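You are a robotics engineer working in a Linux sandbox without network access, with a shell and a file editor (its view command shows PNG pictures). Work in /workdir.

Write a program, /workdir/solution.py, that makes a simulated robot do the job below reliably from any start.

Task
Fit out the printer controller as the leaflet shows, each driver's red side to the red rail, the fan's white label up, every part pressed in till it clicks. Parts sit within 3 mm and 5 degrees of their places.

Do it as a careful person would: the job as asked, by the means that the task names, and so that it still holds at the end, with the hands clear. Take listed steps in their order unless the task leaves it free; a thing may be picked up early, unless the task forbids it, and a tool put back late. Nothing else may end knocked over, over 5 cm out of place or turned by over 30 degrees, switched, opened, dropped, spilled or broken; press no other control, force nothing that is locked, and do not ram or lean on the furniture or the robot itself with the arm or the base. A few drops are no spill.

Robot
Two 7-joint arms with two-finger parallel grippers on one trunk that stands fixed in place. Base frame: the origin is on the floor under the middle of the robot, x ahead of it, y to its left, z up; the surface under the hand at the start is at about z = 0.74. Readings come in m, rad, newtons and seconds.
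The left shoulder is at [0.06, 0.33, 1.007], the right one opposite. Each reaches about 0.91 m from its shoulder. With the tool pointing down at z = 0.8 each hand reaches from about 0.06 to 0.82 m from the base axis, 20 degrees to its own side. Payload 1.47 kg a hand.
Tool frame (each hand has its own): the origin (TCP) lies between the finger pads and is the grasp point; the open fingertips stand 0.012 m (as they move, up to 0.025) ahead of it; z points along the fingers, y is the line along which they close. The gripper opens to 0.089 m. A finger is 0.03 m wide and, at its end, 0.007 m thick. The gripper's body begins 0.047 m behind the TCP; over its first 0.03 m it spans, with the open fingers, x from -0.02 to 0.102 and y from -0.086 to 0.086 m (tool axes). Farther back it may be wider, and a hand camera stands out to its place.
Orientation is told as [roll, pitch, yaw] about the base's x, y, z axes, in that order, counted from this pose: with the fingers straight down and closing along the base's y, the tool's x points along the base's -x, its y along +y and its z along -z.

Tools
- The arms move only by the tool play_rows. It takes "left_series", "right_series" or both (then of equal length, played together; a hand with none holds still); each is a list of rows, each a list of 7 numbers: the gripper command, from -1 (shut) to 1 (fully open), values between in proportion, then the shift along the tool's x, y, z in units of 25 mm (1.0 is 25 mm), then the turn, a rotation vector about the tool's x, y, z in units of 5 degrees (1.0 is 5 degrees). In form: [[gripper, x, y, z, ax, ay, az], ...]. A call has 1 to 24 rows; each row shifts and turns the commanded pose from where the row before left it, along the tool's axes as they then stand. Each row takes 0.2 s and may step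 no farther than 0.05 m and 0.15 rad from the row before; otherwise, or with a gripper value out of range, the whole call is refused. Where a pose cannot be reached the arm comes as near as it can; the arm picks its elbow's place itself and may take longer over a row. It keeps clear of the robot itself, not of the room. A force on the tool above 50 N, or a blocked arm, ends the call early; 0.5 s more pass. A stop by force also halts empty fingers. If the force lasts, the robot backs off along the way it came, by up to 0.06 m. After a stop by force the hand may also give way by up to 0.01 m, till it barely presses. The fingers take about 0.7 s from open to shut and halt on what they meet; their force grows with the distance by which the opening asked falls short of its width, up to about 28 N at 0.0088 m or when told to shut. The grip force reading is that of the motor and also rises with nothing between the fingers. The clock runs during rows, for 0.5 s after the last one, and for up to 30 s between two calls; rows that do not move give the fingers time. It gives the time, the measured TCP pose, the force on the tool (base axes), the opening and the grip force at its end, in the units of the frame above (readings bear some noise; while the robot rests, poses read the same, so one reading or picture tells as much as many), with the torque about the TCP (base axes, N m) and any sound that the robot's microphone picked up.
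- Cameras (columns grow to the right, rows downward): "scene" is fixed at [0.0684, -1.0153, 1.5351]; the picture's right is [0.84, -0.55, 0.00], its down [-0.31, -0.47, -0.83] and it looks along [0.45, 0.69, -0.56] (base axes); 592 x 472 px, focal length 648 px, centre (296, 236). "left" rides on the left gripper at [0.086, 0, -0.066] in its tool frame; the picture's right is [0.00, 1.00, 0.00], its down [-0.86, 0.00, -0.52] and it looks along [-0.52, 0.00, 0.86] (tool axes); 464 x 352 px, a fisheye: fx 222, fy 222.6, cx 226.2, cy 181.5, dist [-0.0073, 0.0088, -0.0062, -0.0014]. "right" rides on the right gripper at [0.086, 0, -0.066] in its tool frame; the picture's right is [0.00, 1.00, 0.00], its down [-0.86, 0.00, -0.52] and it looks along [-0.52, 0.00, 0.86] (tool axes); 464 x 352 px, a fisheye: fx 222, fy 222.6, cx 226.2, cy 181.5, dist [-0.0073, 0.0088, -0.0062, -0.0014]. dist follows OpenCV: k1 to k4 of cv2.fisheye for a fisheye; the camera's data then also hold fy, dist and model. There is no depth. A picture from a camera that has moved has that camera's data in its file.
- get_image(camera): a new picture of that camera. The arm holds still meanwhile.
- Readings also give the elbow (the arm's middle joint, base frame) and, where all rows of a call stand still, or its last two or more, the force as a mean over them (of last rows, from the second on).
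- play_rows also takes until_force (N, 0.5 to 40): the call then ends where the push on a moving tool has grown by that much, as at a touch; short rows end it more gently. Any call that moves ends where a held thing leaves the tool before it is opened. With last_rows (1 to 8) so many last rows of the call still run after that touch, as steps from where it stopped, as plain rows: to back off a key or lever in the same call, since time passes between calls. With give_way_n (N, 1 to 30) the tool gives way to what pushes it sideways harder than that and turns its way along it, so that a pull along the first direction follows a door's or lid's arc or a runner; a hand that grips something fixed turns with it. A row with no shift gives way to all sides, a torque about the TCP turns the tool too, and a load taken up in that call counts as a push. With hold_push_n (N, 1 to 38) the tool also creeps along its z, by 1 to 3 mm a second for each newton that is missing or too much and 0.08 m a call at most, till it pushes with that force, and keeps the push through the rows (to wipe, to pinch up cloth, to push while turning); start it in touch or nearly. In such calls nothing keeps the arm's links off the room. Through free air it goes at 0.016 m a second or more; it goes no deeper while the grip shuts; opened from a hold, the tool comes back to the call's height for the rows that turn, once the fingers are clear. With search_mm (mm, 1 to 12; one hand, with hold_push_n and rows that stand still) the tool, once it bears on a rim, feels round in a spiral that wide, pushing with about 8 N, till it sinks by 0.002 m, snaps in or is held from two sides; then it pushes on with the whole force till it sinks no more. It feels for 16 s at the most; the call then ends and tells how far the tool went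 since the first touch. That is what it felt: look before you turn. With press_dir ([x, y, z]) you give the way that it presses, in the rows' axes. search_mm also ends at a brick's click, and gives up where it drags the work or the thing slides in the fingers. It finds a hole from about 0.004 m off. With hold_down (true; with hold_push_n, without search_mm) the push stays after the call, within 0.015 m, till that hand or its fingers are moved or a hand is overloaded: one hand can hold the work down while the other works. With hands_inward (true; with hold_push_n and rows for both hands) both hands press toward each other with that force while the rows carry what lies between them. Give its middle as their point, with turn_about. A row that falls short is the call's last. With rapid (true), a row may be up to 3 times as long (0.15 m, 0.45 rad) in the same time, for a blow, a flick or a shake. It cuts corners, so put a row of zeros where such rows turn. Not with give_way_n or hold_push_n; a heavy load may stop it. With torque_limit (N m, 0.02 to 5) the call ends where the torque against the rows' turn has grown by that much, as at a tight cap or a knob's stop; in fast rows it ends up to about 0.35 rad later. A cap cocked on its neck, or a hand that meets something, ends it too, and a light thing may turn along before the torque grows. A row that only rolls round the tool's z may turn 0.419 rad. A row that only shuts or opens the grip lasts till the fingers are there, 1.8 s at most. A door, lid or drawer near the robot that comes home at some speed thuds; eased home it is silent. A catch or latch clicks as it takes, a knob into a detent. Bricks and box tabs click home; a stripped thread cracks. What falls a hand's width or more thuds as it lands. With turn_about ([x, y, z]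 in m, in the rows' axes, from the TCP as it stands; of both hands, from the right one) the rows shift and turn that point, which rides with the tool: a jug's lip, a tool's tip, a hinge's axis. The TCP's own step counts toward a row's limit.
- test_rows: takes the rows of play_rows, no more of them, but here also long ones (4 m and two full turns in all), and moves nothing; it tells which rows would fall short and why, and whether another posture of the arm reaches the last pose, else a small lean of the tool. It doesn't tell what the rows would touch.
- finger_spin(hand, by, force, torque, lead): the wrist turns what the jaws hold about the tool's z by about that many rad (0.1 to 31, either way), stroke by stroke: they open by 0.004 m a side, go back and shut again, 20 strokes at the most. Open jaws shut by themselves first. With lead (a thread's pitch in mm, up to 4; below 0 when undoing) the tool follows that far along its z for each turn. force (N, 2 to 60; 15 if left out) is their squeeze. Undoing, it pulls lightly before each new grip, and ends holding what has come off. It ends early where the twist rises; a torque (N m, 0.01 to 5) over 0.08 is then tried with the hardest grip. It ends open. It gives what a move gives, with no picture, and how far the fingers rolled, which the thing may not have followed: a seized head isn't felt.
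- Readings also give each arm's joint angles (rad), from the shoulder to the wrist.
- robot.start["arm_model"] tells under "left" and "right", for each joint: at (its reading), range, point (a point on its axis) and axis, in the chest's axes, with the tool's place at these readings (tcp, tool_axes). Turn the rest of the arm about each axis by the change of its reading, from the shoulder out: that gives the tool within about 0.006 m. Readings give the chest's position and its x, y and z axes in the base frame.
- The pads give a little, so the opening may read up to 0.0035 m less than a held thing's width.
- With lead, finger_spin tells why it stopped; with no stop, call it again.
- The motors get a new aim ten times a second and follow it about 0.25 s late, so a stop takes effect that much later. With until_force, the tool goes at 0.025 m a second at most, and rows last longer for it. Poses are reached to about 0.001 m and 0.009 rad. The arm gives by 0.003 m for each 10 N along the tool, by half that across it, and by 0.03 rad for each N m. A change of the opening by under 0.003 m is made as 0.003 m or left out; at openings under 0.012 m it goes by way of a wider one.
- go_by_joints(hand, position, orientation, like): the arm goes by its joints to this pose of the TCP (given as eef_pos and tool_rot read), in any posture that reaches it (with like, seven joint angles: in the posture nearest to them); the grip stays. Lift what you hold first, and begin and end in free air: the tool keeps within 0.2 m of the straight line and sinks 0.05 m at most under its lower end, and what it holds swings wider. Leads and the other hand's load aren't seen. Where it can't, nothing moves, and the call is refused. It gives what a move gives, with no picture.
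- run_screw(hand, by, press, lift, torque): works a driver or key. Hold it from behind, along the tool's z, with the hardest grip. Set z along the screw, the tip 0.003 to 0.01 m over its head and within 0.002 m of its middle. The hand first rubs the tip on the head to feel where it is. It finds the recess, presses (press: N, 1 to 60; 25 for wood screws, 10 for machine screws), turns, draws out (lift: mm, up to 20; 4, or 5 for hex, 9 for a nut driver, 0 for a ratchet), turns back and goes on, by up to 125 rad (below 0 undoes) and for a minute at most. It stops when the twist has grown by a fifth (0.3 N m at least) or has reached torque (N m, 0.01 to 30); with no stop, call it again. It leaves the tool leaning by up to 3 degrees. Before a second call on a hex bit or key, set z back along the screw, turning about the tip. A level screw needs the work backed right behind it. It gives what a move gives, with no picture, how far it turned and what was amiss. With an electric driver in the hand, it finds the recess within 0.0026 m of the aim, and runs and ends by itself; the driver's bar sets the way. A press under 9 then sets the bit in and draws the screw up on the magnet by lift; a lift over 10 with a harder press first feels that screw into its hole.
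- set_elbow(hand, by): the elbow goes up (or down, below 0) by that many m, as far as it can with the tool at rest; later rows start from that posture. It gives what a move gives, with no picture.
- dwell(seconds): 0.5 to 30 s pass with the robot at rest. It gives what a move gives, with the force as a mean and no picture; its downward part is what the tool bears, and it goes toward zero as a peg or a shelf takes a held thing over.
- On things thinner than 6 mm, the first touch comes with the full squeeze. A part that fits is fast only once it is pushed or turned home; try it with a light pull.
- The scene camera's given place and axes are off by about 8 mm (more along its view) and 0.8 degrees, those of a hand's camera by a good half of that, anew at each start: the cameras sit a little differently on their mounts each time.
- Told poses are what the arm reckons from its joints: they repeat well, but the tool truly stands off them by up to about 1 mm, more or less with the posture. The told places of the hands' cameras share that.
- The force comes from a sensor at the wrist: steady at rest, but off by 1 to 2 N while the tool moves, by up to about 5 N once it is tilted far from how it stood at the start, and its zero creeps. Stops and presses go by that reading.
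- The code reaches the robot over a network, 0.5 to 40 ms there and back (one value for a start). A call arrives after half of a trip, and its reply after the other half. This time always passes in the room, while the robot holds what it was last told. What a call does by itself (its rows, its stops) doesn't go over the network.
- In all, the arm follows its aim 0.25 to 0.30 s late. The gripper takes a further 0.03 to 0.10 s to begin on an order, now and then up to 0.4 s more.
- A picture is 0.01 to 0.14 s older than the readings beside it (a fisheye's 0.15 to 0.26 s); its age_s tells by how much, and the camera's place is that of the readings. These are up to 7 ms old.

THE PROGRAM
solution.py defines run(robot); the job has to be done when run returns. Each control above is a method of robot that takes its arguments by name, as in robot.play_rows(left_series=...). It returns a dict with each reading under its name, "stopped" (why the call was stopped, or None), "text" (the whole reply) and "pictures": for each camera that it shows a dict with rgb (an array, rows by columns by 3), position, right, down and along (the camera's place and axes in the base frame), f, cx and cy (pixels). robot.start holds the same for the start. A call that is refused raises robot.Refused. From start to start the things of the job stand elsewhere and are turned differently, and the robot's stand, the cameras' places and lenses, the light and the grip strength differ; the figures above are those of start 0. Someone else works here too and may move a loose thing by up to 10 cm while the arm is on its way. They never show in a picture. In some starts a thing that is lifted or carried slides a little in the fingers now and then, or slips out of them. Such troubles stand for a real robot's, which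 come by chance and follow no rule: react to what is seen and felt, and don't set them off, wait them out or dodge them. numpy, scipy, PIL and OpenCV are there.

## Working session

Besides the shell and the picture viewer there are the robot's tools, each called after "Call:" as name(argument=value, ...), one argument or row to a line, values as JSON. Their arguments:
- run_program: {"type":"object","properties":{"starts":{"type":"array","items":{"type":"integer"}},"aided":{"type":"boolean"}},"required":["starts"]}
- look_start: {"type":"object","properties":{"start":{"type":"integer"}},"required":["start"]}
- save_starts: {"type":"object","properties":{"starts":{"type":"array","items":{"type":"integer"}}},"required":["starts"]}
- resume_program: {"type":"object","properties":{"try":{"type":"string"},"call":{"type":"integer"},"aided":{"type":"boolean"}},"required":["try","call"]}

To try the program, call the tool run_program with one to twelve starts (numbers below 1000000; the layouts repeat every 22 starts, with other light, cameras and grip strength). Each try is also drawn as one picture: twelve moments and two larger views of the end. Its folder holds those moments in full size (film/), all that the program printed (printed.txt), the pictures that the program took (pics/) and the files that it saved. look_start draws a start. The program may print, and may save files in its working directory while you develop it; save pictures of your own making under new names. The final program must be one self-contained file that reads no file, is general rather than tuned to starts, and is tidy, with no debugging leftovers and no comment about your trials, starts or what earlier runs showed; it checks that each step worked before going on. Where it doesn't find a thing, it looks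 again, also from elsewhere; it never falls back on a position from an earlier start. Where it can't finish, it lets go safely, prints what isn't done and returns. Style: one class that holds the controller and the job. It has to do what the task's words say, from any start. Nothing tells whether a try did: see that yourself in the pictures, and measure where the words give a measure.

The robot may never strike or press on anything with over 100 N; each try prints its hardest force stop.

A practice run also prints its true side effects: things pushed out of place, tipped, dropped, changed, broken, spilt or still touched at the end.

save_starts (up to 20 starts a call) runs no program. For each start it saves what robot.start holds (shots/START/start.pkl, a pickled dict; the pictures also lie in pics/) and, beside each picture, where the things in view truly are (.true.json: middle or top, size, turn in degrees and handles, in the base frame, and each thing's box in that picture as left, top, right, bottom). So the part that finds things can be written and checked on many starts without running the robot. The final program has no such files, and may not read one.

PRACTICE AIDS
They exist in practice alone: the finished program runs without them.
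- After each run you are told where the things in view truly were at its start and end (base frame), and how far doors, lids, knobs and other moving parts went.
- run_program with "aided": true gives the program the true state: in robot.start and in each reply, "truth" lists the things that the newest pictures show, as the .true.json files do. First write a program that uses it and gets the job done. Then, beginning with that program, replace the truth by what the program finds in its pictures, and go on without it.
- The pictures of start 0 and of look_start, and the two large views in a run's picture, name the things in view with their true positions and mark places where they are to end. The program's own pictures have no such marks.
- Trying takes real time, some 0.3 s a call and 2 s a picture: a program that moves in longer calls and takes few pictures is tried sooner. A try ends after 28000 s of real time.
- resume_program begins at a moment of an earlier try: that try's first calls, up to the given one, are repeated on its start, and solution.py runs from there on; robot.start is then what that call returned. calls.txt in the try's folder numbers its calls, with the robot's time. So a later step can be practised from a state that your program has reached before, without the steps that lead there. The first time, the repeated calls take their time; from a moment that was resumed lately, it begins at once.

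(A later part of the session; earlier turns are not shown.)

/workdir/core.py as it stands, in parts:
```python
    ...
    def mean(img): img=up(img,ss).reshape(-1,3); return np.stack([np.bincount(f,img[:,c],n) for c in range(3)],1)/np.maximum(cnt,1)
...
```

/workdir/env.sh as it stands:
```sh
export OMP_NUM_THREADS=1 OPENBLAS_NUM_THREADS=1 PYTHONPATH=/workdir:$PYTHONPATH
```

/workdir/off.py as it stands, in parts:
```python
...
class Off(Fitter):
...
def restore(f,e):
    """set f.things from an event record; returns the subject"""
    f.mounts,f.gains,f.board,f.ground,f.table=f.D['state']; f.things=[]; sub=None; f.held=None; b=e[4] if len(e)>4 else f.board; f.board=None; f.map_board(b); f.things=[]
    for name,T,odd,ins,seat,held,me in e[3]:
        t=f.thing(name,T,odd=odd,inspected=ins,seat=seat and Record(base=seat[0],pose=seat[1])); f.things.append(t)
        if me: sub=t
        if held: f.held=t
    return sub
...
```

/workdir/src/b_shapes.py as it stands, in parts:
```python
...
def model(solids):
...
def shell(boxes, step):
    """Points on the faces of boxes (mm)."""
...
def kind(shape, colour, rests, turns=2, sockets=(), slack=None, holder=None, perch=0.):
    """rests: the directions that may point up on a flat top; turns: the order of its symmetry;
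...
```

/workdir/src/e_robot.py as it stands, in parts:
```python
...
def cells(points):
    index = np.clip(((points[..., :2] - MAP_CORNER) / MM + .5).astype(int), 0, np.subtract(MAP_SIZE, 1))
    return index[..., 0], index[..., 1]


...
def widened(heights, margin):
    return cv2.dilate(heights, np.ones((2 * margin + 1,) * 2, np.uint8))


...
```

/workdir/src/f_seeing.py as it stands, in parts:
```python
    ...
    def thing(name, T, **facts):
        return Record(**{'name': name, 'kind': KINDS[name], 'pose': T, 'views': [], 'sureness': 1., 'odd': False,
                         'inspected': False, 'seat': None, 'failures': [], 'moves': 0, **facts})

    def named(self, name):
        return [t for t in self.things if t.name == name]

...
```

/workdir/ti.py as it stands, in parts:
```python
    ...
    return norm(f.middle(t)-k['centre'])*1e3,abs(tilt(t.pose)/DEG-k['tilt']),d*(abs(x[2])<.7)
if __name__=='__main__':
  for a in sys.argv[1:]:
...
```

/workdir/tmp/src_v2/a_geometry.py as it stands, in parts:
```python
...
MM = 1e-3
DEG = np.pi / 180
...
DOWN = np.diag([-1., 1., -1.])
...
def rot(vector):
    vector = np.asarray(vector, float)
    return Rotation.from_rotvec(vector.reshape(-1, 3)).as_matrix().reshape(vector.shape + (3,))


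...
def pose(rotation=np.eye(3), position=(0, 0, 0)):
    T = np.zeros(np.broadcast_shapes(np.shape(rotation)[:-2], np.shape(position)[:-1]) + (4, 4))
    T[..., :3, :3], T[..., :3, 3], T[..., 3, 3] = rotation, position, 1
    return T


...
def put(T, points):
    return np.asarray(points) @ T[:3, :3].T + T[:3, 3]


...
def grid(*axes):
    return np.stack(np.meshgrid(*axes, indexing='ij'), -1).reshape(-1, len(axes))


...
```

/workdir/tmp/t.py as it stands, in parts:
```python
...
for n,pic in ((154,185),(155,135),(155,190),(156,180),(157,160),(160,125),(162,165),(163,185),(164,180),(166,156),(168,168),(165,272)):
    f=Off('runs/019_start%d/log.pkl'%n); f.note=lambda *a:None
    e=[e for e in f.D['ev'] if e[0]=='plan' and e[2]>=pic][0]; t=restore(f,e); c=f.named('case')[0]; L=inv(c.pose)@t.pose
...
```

View /workdir/tmp/show.png

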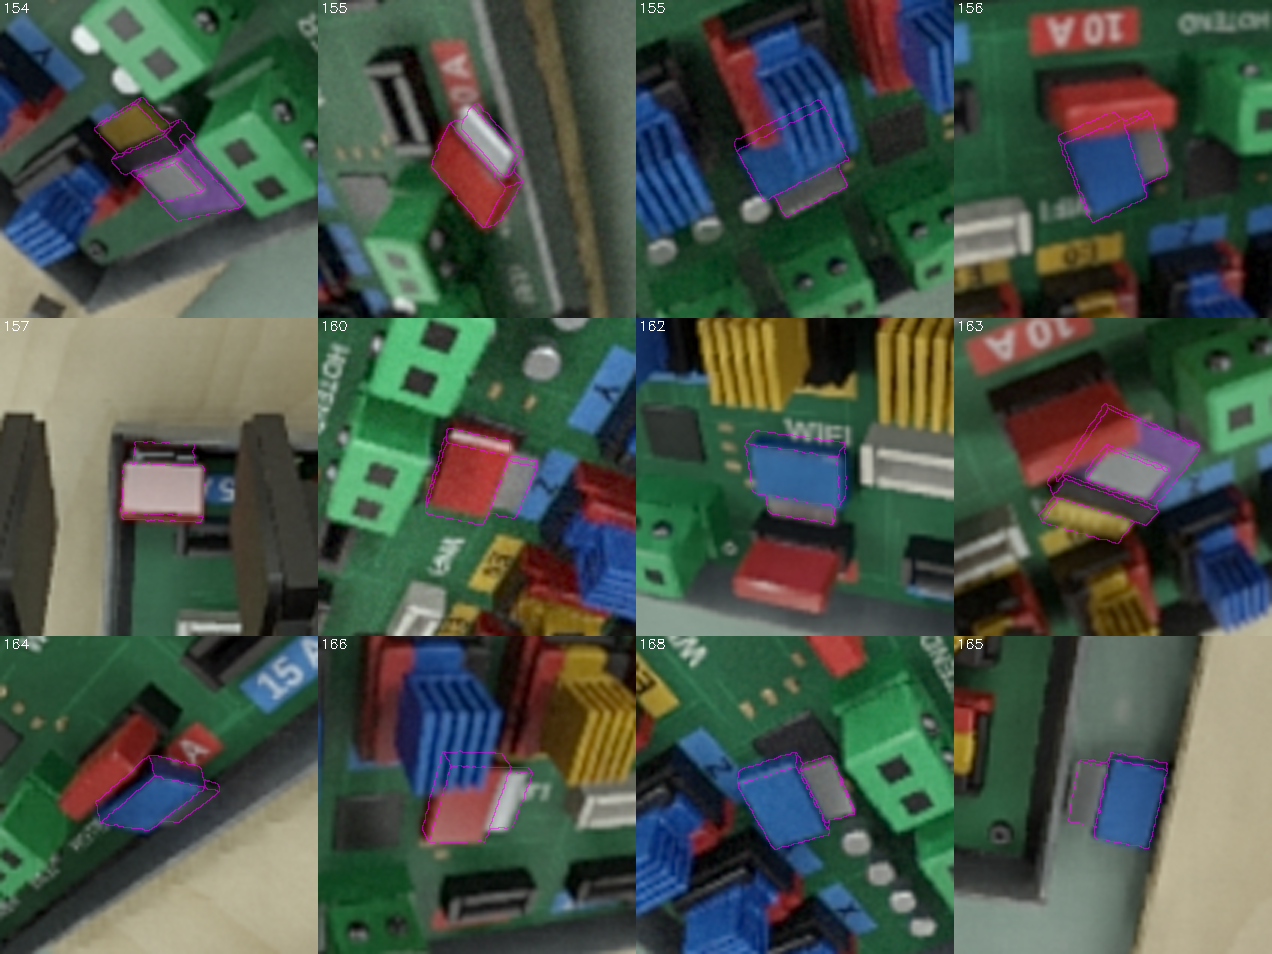

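```bash
cd /workdir; for n in 155 166; do grep -B7 -A3 -E "STOP.*(force|N )" runs/019_start$n/log.txt | cut -c1-210 | head -30; echo ----; done; grep -h STOP runs/019_*/log.txt | cut -c1-140 | sed 's/^\[[0-9/]*\]//' | sed 's/[0-9]\+/N/g' | sort | uniq -c; grep -h -B4 "SET ASIDE" runs/019_*/log.txt | grep -E "slide" | cut -c1-100
```

```text
[1010/143] inspect red fuse(odd)@[585   9 768] t84 s1.8 TRUE[ 0.2  0.2 -0.8] t90 | o0:t84:c41 o-101:t80:c37 o-154:t84:c35 o-236:t73:c30 o-278:t
[1010/143]  plan red fuse right w12 [180 -15   0]>[180 -15] t84 gap1.3 ROUGH c9.2
[1015/144]   track case@[628  19 762] t0 s1.9 TRUE[ 0.4 -0.6 -0. ] t0 moved [0.4 0.  0.8] [-0.3  0.   0.1] s1.8 a13767 c0.30
[1015/144]   track red fuse(odd)@[586   9 769] t83 s1.8 TRUE[0.8 0.1 0.3] t90 moved [ 0.2 -0.1  0.2] [2.4 1.1 0.1] s1.6 a273 c0.38
[1015/144]  plan red fuse right w12 [180 -15   0]>[180 -15] t83 gap1.6 ROUGH c8.6
[1019/144]   lower [-0.1  0.8  0.6] [-0.   0.   0.1] F [ 0.8  0.  -0.3]  w22.8
[1020/144]   gripped 0.0 want 12.0
[1021/144]    STOP play_rows stopped in row 2 (right hand): the force on the tool passed its limit at 50 N (the readings are from after the stop); the commanded pose is now the me
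[1026/145]   track case@[628  19 762] t0 s1.9 TRUE[ 0.  -0.6  0.1] t0 moved [-0.3  0.   0.1] [ 0.  -0.   0.1] s1.8 a16641 c0.30
[1030/146]   track case@[628  20 762] t0 s1.9 TRUE[-0.1 -0.4 -0.1] t0 moved [-0.4  0.2 -0.1] [ 0.3 -0.1  0. ] s1.2 a11806 c0.28
[1030/146] inspect red fuse(odd)@[586   9 770] t88 s1.5 TRUE[0.6 0.1 0.7] t90 | o0:t88:c50 -258:t90:c33 -428:t89:c18 o-472:t82:c16 o-493:t77
----
[1536/234] inspect wifi module(odd)@[620  56 772] t47 s1.4 TRUE[ 1.3 -0.9  0.8] t48 | o0:t47:c49 o-144:t55:c39 o-169:t56:c37
[1536/234]  plan wifi module right w10 [180   0   0]>[180   0] t47 gap1.0 ROUGH c5.8
[1543/235]   track lid@[708 189 773] t0 s2.1 TRUE[ 0.4 -0.6 -0.8] t0 moved [-1.2  0.  -0.1] [ 0.2  0.3 -0.2] s1.6 a8349 c0.23
[1543/235]   track case@[599   7 762] t0 s2.0 TRUE[-1.1 -0.1 -0.2] t0 moved [-1.4  0.3 -0. ] [ 0.   0.5 -0.1] s1.5 a9213 c0.41
[1543/235]   track wifi module(odd)@[619  56 771] t49 s1.4 TRUE[-0.1 -0.8  0.3] t48 moved [-0.2 -0.1 -0.2] [-1.7  0.4  0.3] s1.6 a438 c0.54
[1543/235]  plan wifi module right w10 [180   0   0]>[180   0] t49 gap0.8 ROUGH c5.2
[1547/235]   lower [0.  1.5 0.5] [ 0.  -0.2  0.4] F [-0.5  2.3 -1. ] stop w20.0
[1548/235]    STOP play_rows stopped in row 1 (right hand): the force on the tool passed its limit at 50 N (the readings are from after the stop); the commanded pose is now the me
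[1548/235]   gripped 2.0 want 10.0
[1549/235] WEIGHT -1.3 1.1
[1550/235] SET ASIDE wifi module w2.0
----
      3     STOP go_by_joints stopped (left hand): the held thing left the tool; the commanded pose is now the measured one
      1     STOP go_by_joints stopped (right hand): the held thing left the tool; the commanded pose is now the measured one
      8     STOP play_rows stopped in row N (left hand): the held thing left the tool; the commanded pose is now the measured one
      2     STOP play_rows stopped in row N (right hand): the force on the tool passed its limit at N N (the readings are from after the 
      6     STOP play_rows stopped in row N (right hand): the held thing left the tool; the commanded pose is now the measured one
[477/71]   slide [ 0.2  1.  -0.1] TRUE[-0.2  0.9  2.2] t0
[1521/241]   slide [ 0.   1.1 11.6] TRUE[-1.1  0.2 -1.7] t1
[1655/261]   slide [  0.    1.  -12.2] TRUE[ 0.4 -0.2 -1.1] t0
[1005/142]   slide [ 0.1  5.8 -0.2] TRUE[ 0.4  0.7 -7. ] t1
[1083/151]   slide [ 0.   1.2 11.8] TRUE[ 0.4  0.5 -1.5] t3
[1407/216]   slide [ -0.2   1.6 -11.8] TRUE[-0.5  0.1 -1.9] t1
[218/36]   slide [ 0.   0.9 11.8] TRUE[-0.1 -0.4 -0.6] t0
[731/113]   slide [-0.1  0.4 12.5] TRUE[ 1.   1.8 -0.5] t1
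[1615/226]   slide [ -0.   -0.2 -11.6] TRUE[ 2.2  0.2 -4.2] t180
[2010/321]   slide [ 0.1  0.5 -0.2] TRUE[-0.6  1.3 -0.4] t2
[2038/324]   slide [-0.1 -0.2  0.3] TRUE[-0.   0.6 -0.6] t2
[2066/327]   slide [-0.1  0.1  0.2] TRUE[-0.3  0.7 -0.7] t1
[2094/330]   slide [-0.2 -0.2  0.4] TRUE[-1.   0.8  0.3] t1
[2122/333]   slide [ 0.1  0.6 -0.1] TRUE[-0.2  0.7 -0.5] t1
[2150/336]   slide [-0.1  0.1  0.2] TRUE[-0.8  0.7 -0.6] t0
[2178/339]   slide [-0.1 -0.1  0.1] TRUE[-0.5  1.2 -0.4] t0
[2206/342]   slide [0.1 0.4 0.2] TRUE[-0.2  0.9 -0.6] t0
```

```bash
cd /workdir; awk '/DRILL wifi/{p=1} p' runs/019_start172/log.txt | grep -vE "^     |track (case|lid|wifi holder|fuse holder)|  lower|  press (10|18)" | cut -c1-165 | sed -n '1,12p;60,118p'
```

```text
[1271/180] DRILL wifi module [-54.5 -18.3  -0. ]
[1271/180] SET ASIDE wifi module w0.0
[1271/180] DROPPED wifi module
[1289/184] inspect wifi module NOT FOUND at [ 572. -101.  761.] | 0:t90:c-11 o-22:t172:c-27 o-68:t88:c-27
[1297/186] inspect wifi module NOT FOUND at [ 572. -101.  761.] | o0:t171:c-14
[1305/188] inspect wifi module(odd)@[521 -14 756] t159 s1.4 TRUE[-36.2  11.4  -2.4] t151 | o0:t159:c8 o-27:t138:c2 o-61:t149:c-7 o-113:t134:c-3 o-186:t
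[1313/190] inspect wifi module(odd)@[498 -41 756] t160 s0.5 TRUE[-58.9 -16.3  -1.6] t151 | 0:t89:c5 o-6:t69:c7 o-26:t160:c16 o-80:t80:c3 o-96:t111:c11 
[1313/190]  plan wifi module left w20 [ -5 -11  -3]>[120  60] t89 gap2.5 [ 424. -227.] c10.5
[1318/191]   track wifi module(odd)@[493 -40 758] t154 s0.5 TRUE[-63.7 -14.9   0.3] t151 moved [-2.5  2.1  0.6] [ 5.3  6.6 -1.3] s0.5 a580 c-0.01
[1318/191]  plan wifi module left w20 [-6 -4  2]>[120  60] t89 gap4.1 [ 424. -227.] c9.9
[1323/191]   gripped 0.0 want 20.0
[1333/193] inspect wifi module(odd)@[499 -57 762] t168 s0.6 TRUE[-58.5 -31.7   3.7] t151 | o0:t168:c10 o-66:t31:c7 o-94:t50:c6 o-95:t69:c4 o-102:t42:c4
[1633/256]   track wifi module(odd)@[568 -25 759] t149 s0.6 TRUE[0.4 0.8 1.3] t151 moved [ 0.9 -3.1  2.9] [ 4.   6.5 -2.3] s1.2 a266 c0.32
[1633/256]  plan wifi module right w24 [-90  30   0]>[-90  30] t149 gap3.2 ROUGH c6.0
[1641/257]   track wifi module(odd)@[566 -26 758] t153 s0.6 TRUE[-1.8 -0.   0.2] t151 moved [-2.3 -0.8 -1.1] [-2.6  5.3  1. ] s0.4 a438 c0.36
[1641/257]  plan wifi module right w24 [-90  15   0]>[-90  15] t153 gap2.4 ROUGH c6.7
[1646/258]   track wifi module(odd)@[566 -29 757] t158 s0.6 TRUE[-2.1 -2.6 -0.7] t151 moved [ 0.7 -1.2  0.6] [-4.1  1.5 -0.8] s0.7 a460 c0.22
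[1646/258]  plan wifi module right w24 [-90  15   0]>[-90  15] t158 gap3.3 ROUGH c5.9
[1651/258]   gripped 25.1 want 24.0
[1652/258] WEIGHT 0.3 0.7
[1653/258] SET ASIDE wifi module w25.1
[1664/259]   set down wifi module@[ 437 -233  743] t89 s0.7 TRUE[ 0.1  0.1 -0.4] t90 UNSURE [  6.1   6.1 -10.8] 0:t89:c15
[1672/261] inspect wifi module@[ 437 -232  743] t89 s1.3 TRUE[-0.3  0.7 -0.3] t90 | 0:t89:c46 o-86:t90:c46 o-104:t87:c48 o-120:t86:c48 o-355:t87
[1672/261]  plan wifi module right w24 [ 54 -30   0]>[180  60] t0 gap0.0 holder c6.4
[1677/262]   track wifi module@[ 436 -233  742] t90 s1.3 TRUE[-0.6  0.  -0.6] t90 moved [-0.3 -0.7 -0.3] [ 0.  -0.  -0.5] s1.0 a356 c0.43
[1677/262]  plan wifi module right w24 [-127   50    0]>[  0 -40] t0 gap0.0 holder c7.1
[1682/263]   track wifi module@[ 436 -232  742] t90 s1.3 TRUE[-1.1  0.8 -0.7] t90 moved [-0.5  0.8 -0.2] [ 0.  -0.   1.9] s1.4 a646 c0.34
[1682/263]  plan wifi module right w24 [-125   60    0]>[  0 -30] t0 gap0.1 holder c7.4
[1687/264]   track wifi module@[ 436 -232  742] t90 s1.3 TRUE[-0.9  0.6 -0.7] t90 moved [ 0.2 -0.2  0. ] [ 0.   0.  -0.5] s1.1 a647 c0.41
[1687/264]  plan wifi module right w24 [55  0  0]>[-165    0] t89 gap1.3 [ 417. -243.] c8.1
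[1692/265]   track wifi module@[ 437 -232  742] t90 s1.3 TRUE[ 0.   0.6 -0.5] t90 moved [0.9 0.1 0.2] [-0.   0.  -0.5] s0.4 a551 c0.43
[1692/265]  plan wifi module right w24 [-126   50    0]>[  0 -40] t0 gap0.1 holder c7.0
[1697/266]   track wifi module@[ 436 -233  743] t90 s1.3 TRUE[-1.1  0.4 -0.3] t90 moved [-1.1 -0.2  0.2] [-0.   0.   0.5] s1.4 a643 c0.32
[1697/266]  plan wifi module right w24 [-125   55    0]>[  0 -35] t0 gap0.0 holder c6.1
[1702/266]   gripped 25.1 want 24.4
[1707/267]   slide [-0.   0.9 -0.4] TRUE[-0.7  0.3 -0.5] t2
[1714/268]   set down wifi module@[653  95 767] t0 s1.8 TRUE[-1.4  0.2 -0. ] t0 ok [1.4 0.1 0. ] 0:t0:c15 -914:t90:c15 -1026:t90:c15
[1714/268]  plan wifi module left w5 [89  0  0]>[84  0] t0 gap7.5 SEAT c1.7
[1722/269]   track wifi module@[654  95 767] t0 s1.8 TRUE[-0.   0.2 -0.1] t0 moved [ 1.4 -0.  -0.1] [ 0.  -0.   1.7] s1.3 a136 c0.40
[1722/269]  plan wifi module left w5 [91  0  0]>[84  0] t0 gap8.4 SEAT c1.2
[1727/269]   gripped 5.6 want 5.2
[1732/270]   slide [-0.  -0.1  0.5] TRUE[ 0.1 -0.3 -0.1] t2
[1740/271]   confirm wifi module@[ 536 -148  764] t0 s1.8 TRUE[ 0.8  0.9 -0.9] t1 off [-0.   0.2  0.  -0.1 -0.1 -0.4] s1.7 c0.51 yaw [(-95.0, 1)] -96
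[1740/271] FITTED wifi module (52, -3)
[1746/273] inspect lid@[744 101 773] t0 s2.2 TRUE[-0.3  0.5 -1.3] t0 | 0:t0:c15 -21608:t0:c15 -22635:t2:c15 -23279:t27:c15 -23910:t
[1746/273]  plan lid left w47 [166  15   0]>[45 15] t0 gap33.9 [506. 301.] c2.6
[1750/274]  plan lid left w47 [166  15   0]>[45 15] t0 gap34.4 [506. 301.] c2.1
[1755/274]   gripped 46.9 want 46.8
[1766/275]   set down lid@[505 301 761] t0 s2.2 TRUE[-0.8 -0.4 -0.8] t0 ok [-0.8 -0.4 -0.8] 0:t0:c15 -22517:t1:c15 -24063:t2:c15 -24892:t2:c15 -27409:t3:c15
[1766/275]  plan lid left w47 [135   0   0]>[85  0] t0 gap35.0 SEAT c1.3
[1771/276]  plan lid left w47 [136   0   0]>[85  0] t0 gap35.0 SEAT c0.8
[1776/276]   gripped 46.9 want 46.8
[1782/276] DRILL lid [-13.8  -2.8   0. ]
[1782/276] SET ASIDE lid w0.0
[1782/276] DROPPED lid
[1788/277]   TRACK LOST case@[544 -94 750] t0 s1.6 TRUE[ 1.5  2.7 -0.3] t0 s-1.7 a15785 c-0.13
[1791/278]   TRACK LOST case@[543 -98 749] t0 s1.6 TRUE[ 0.3 -0.7 -1.1] t0 s-1.8 a11127 c-0.04
[1794/279]   TRACK LOST case@[543 -96 751] t0 s1.6 TRUE[-0.4  0.7  0.6] t0 s-1.8 a14049 c-0.01
[1797/280]   TRACK LOST case@[541 -92 749] t0 s1.6 TRUE[-2.   4.5 -0.8] t0 s-1.4 a14093 c0.10
[1797/280] inspect lid@[544 -79 774] t1 s2.1 TRUE[  1.8   1.5 -17. ] t7 | 0:t1:c15 -10974:t23:c15 -11644:t25:c15 -11901:t0:c15 -13139:
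[1806/282] inspect lid@[543 -80 776] t2 s2.1 TRUE[  1.2   0.9 -14.7] t7 | 0:t2:c15 -7950:t24:c15 -9482:t0:c15 -10246:t24:c15 -11609:t0
[1806/282] inspect case NOT FOUND at [543. -96. 750.] | 0:t2:c15 -7950:t24:c15 -9482:t0:c15 -10246:t24:c15 -11609:t0
[1806/282] OVERVIEW
[1848/292] inspect case NOT FOUND at [ 560. -158.  757.] | 
[1848/292] survey 
[1848/292] OVERVIEW
[1890/302] inspect case NOT FOUND at [ 545. -161.  757.] | 
[1890/302] survey 
[1890/302] OVERVIEW
[1933/312] inspect case NOT FOUND at [ 545. -164.  757.] | 
[1933/312] survey 
```

```bash
cd /workdir; . ./env.sh; cat > tpi.py <<'EOF'
from off import *
FINGER_EDGE=np.r_[np.c_[np.linspace(-15,15,16),np.zeros(16)],grid([-15,15],np.arange(-2,-25,-2.5))]
RIB_EDGE=np.r_[np.c_[np.linspace(-7.6,7.6,7),np.full(7,-12)],grid([-7.6,7.6],[-15,-18,-21,-24])]
def pinch_scores(trials, points, middle, maps):
    yaw, pitch, across, aside, opening, closed = trials.T
    turns = np.float32(rot(np.outer(yaw * DEG, Z)) @ rot(np.outer(pitch * DEG, Y)) @ DOWN)
    outline=[]
    for edge, sideways in ((FINGER_EDGE, np.linspace(closed / 2, opening / 2 + 7, 6, axis=1)), (RIB_EDGE, opening[:, None] / 2 + [10, 14])):
        y = np.c_[sideways, -sideways][:, :, None]
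        outline.append(np.stack(np.broadcast_arrays(edge[:, 0], y, edge[:, 1]), -1).reshape(len(trials), -1, 3))
    tips = np.c_[across, aside, 0 * across][:, None]
    world = middle + np.float32(np.hstack(outline) + tips) @ turns.transpose(0, 2, 1) * MM
    index, results = cells(world), []
    for heights in maps:
        lift = np.maximum((heights[index] - world[..., 2]).max(1) / MM + .2, -8)
        x, y, z = (points @ turns - tips - lift[:, None, None] * turns[:, 2:]).transpose(2, 0, 1)
        depth = np.clip(np.minimum(15 - abs(x), -z - .5), -1, 4)
        high, low = np.where(depth > .5, y, -99).max(1), np.where(depth > .5, y, 99).min(1)
        bite = np.min([np.where(s * (y - side[:, None]) > -2 - .1*(high-low)[:,None], depth, 0).max(1) for s, side in ((1, high), (-1, low))], 0)
        slack = opening / 2 - np.where(depth > -1, abs(y), 0).max(1)
        score = bite + 4 * np.maximum(depth, 0).mean(1) ** .5 - 2 * np.maximum(2 - slack, 0) - np.maximum(closed + 1.5 - np.maximum(high - low,0), 0) - .08 * np.maximum(high - low,0) - .02 * opening- (pitch/50)**2
        results.append((score, lift, high - low, bite, slack))
    return (results[0][0]+results[1][0])/2, results
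def pinches(thing, heights, rounds=8):
    rng, middle = np.random.default_rng(0), put(thing.pose, thing.kind.model.middle)
    points = np.float32((put(thing.pose, shell(thing.kind.model.corners[:, [0, 7]].transpose(0, 2, 1) / MM,2)) - middle) / MM)
    n=6000
    yaw=rng.uniform(0,180,n); ext=points[:,:2]@np.array([-np.sin(yaw*DEG),np.cos(yaw*DEG)]); w=np.ptp(ext,axis=0); aside=rng.normal(0,2,n)
    trials=np.c_[yaw,rng.uniform(-55,55,n),rng.uniform(-18,18,n),(ext.max(0)+ext.min(0))/2+aside,w+4+2*abs(aside),w*rng.uniform(.3,.9,n)]
    maps=heights,widened(heights,1)
    ev=lambda t:np.concatenate([pinch_scores(c,points,middle,maps)[0] for c in np.array_split(t,len(t)//500+1)])
    sc=ev(trials); keep=np.argsort(-sc)[:60]; trials,sc=trials[keep],sc[keep]
    for r in range(rounds):
        new=trials[:,None]+rng.normal(0,1,(len(trials),20,6))*[4,5,2,1,1.2,1.5]*.8**r
        new[...,1]=np.clip(new[...,1],-58,58); new[...,4]=np.maximum(new[...,4],12.5); new[...,5]=np.clip(new[...,5],0,new[...,4]); new[:,0]=trials
        s=ev(new.reshape(-1,6)).reshape(len(trials),-1); trials,sc=new[np.arange(len(trials)),s.argmax(1)],s.max(1)
    o=np.argsort(-sc); return trials[o],pinch_scores(trials[o],points,middle,maps)
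CASES=((154,185),(155,135),(155,190),(156,180),(157,160),(160,125),(162,165),(163,185),(164,180),(166,156),(168,168),(165,272))
if __name__=='__main__':
  for n,pic in CASES:
    f=Off('runs/019_start%d/log.pkl'%n); f.note=lambda *a:None
    e=[e for e in f.D['ev'] if e[0]=='plan' and e[2]>=pic][0]; t=restore(f,e); c=f.named('case')[0]; t0=time.time()
    T,(sc,res)=pinches(t,f.heights(t)); yaw=np.arctan2(*c.pose[1::-1,0])/DEG
    print(n,t.name,'%.1fs'%(time.time()-t0),'score %.1f'%sc[0],np.round(T[0]-[yaw,0,0,0,0,0]),*['| w%.0f bite %.1f slack %.1f'%(r[2][0],r[3][0],r[4][0]) for r in res],'  5th %.1f'%sc[5])
EOF
python tpi.py
```

```text
154 wifi module 1.2s score 3.5 [ 91. -12.  -2.  -2.  34.  22.] | w28 bite 4.0 slack 1.2 | w28 bite 4.0 slack 1.3   5th 2.8
155 red fuse 0.6s score 3.9 [268. -16. -12.  -2.  27.  11.] | w15 bite 3.2 slack 2.6 | w15 bite 2.7 slack 2.6   5th 3.8
155 blue fuse 0.6s score 4.7 [267.  56.  17.  -0.  26.  12.] | w20 bite 4.0 slack 2.7 | w20 bite 4.0 slack 2.7   5th 4.2
156 blue fuse 0.6s score -0.3 [73. 54.  6. -4. 31. 10.] | w16 bite 2.2 slack 3.1 | w13 bite 0.9 slack 3.1   5th -2.9
157 red fuse 0.6s score 4.6 [ 92. -18. -15.  -7.  40.  17.] | w19 bite 4.0 slack 3.8 | w19 bite 3.9 slack 3.8   5th 0.2
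160 red fuse 0.7s score 1.8 [-96.  18.   7.   1.  29.  15.] | w21 bite 2.3 slack 3.7 | w21 bite 2.2 slack 3.7   5th 0.8
162 blue fuse 0.7s score 0.3 [253.  29.  15.  -0.  28.   9.] | w21 bite 2.0 slack 3.0 | w20 bite 1.1 slack 3.5   5th -0.4
163 wifi module 1.2s score -3.0 [222.  -3. -13.  -1.  25.   0.] | w-198 bite -1.0 slack 12.6 | w-198 bite -1.0 slack 12.6   5th -3.1
164 blue fuse 0.7s score 0.9 [95. 16. 10. -1. 26.  8.] | w19 bite 2.0 slack 2.6 | w19 bite 1.5 slack 2.7   5th 0.7
166 red fuse 0.6s score 1.6 [ 90. -18.  -4.  -0.  26.   7.] | w13 bite 2.1 slack 2.2 | w13 bite 1.7 slack 2.2   5th -1.3
168 blue fuse 0.6s score 0.3 [ 90. -55. -20.  -1.  26.  10.] | w20 bite 2.7 slack 2.6 | w19 bite 1.5 slack 2.6   5th -2.9
165 blue fuse 0.6s score -2.8 [175.  -1.   8.   1.  17.   0.] | w-198 bite -1.0 slack 8.5 | w-198 bite -1.0 slack 8.5   5th -2.9
```

```bash
cd /workdir; ls; wc -l src/*.py; cat build.sh
```

```text
__pycache__
ba.py
base.py
build.sh
core.py
dims.py
drill.py
ed.py
env.sh
exp1.py
exp2.py
exp3.py
exp4.py
exp5.py
exp6.py
exp7.py
exp8.py
kin.py
lay.py
lib.py
lib2.py
m5.py
mk.sh
mock.py
mont.py
off.py
pal.py
pics
rep.py
runs
shapes.py
sheet.py
shots
show.py
solution.py
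src
start0
t1.py
t2.py
t3.py
t4.py
t5.py
t6.py
t7.py
t8.py
t9.py
tc.py
tdry.py
tg.py
ti.py
ti2.py
ti3.py
ti4.py
tmp
tp.py
tpi.py
tpl.py
ts.py
two.sh
up.py
vis.py
   149 src/a_geometry.py
   200 src/b_shapes.py
   190 src/c_vision.py
    61 src/d_grasps.py
    31 src/dev_drop.py
    41 src/dev_gather.py
    58 src/dev_tail.py
   163 src/e_robot.py
   440 src/f_seeing.py
   163 src/g_planning.py
   339 src/h_handling.py
  1835 total
#!/bin/bash
# build.sh [dev|drop]
cat src/[a-z]_*.py > solution.py; [ -n "$1" ] && cat src/dev_tail.py >> solution.py; [ "$1" = drop ] && cat src/dev_drop.py >> solution.py; python -m py_compile solution.py && wc -l solution.py
```

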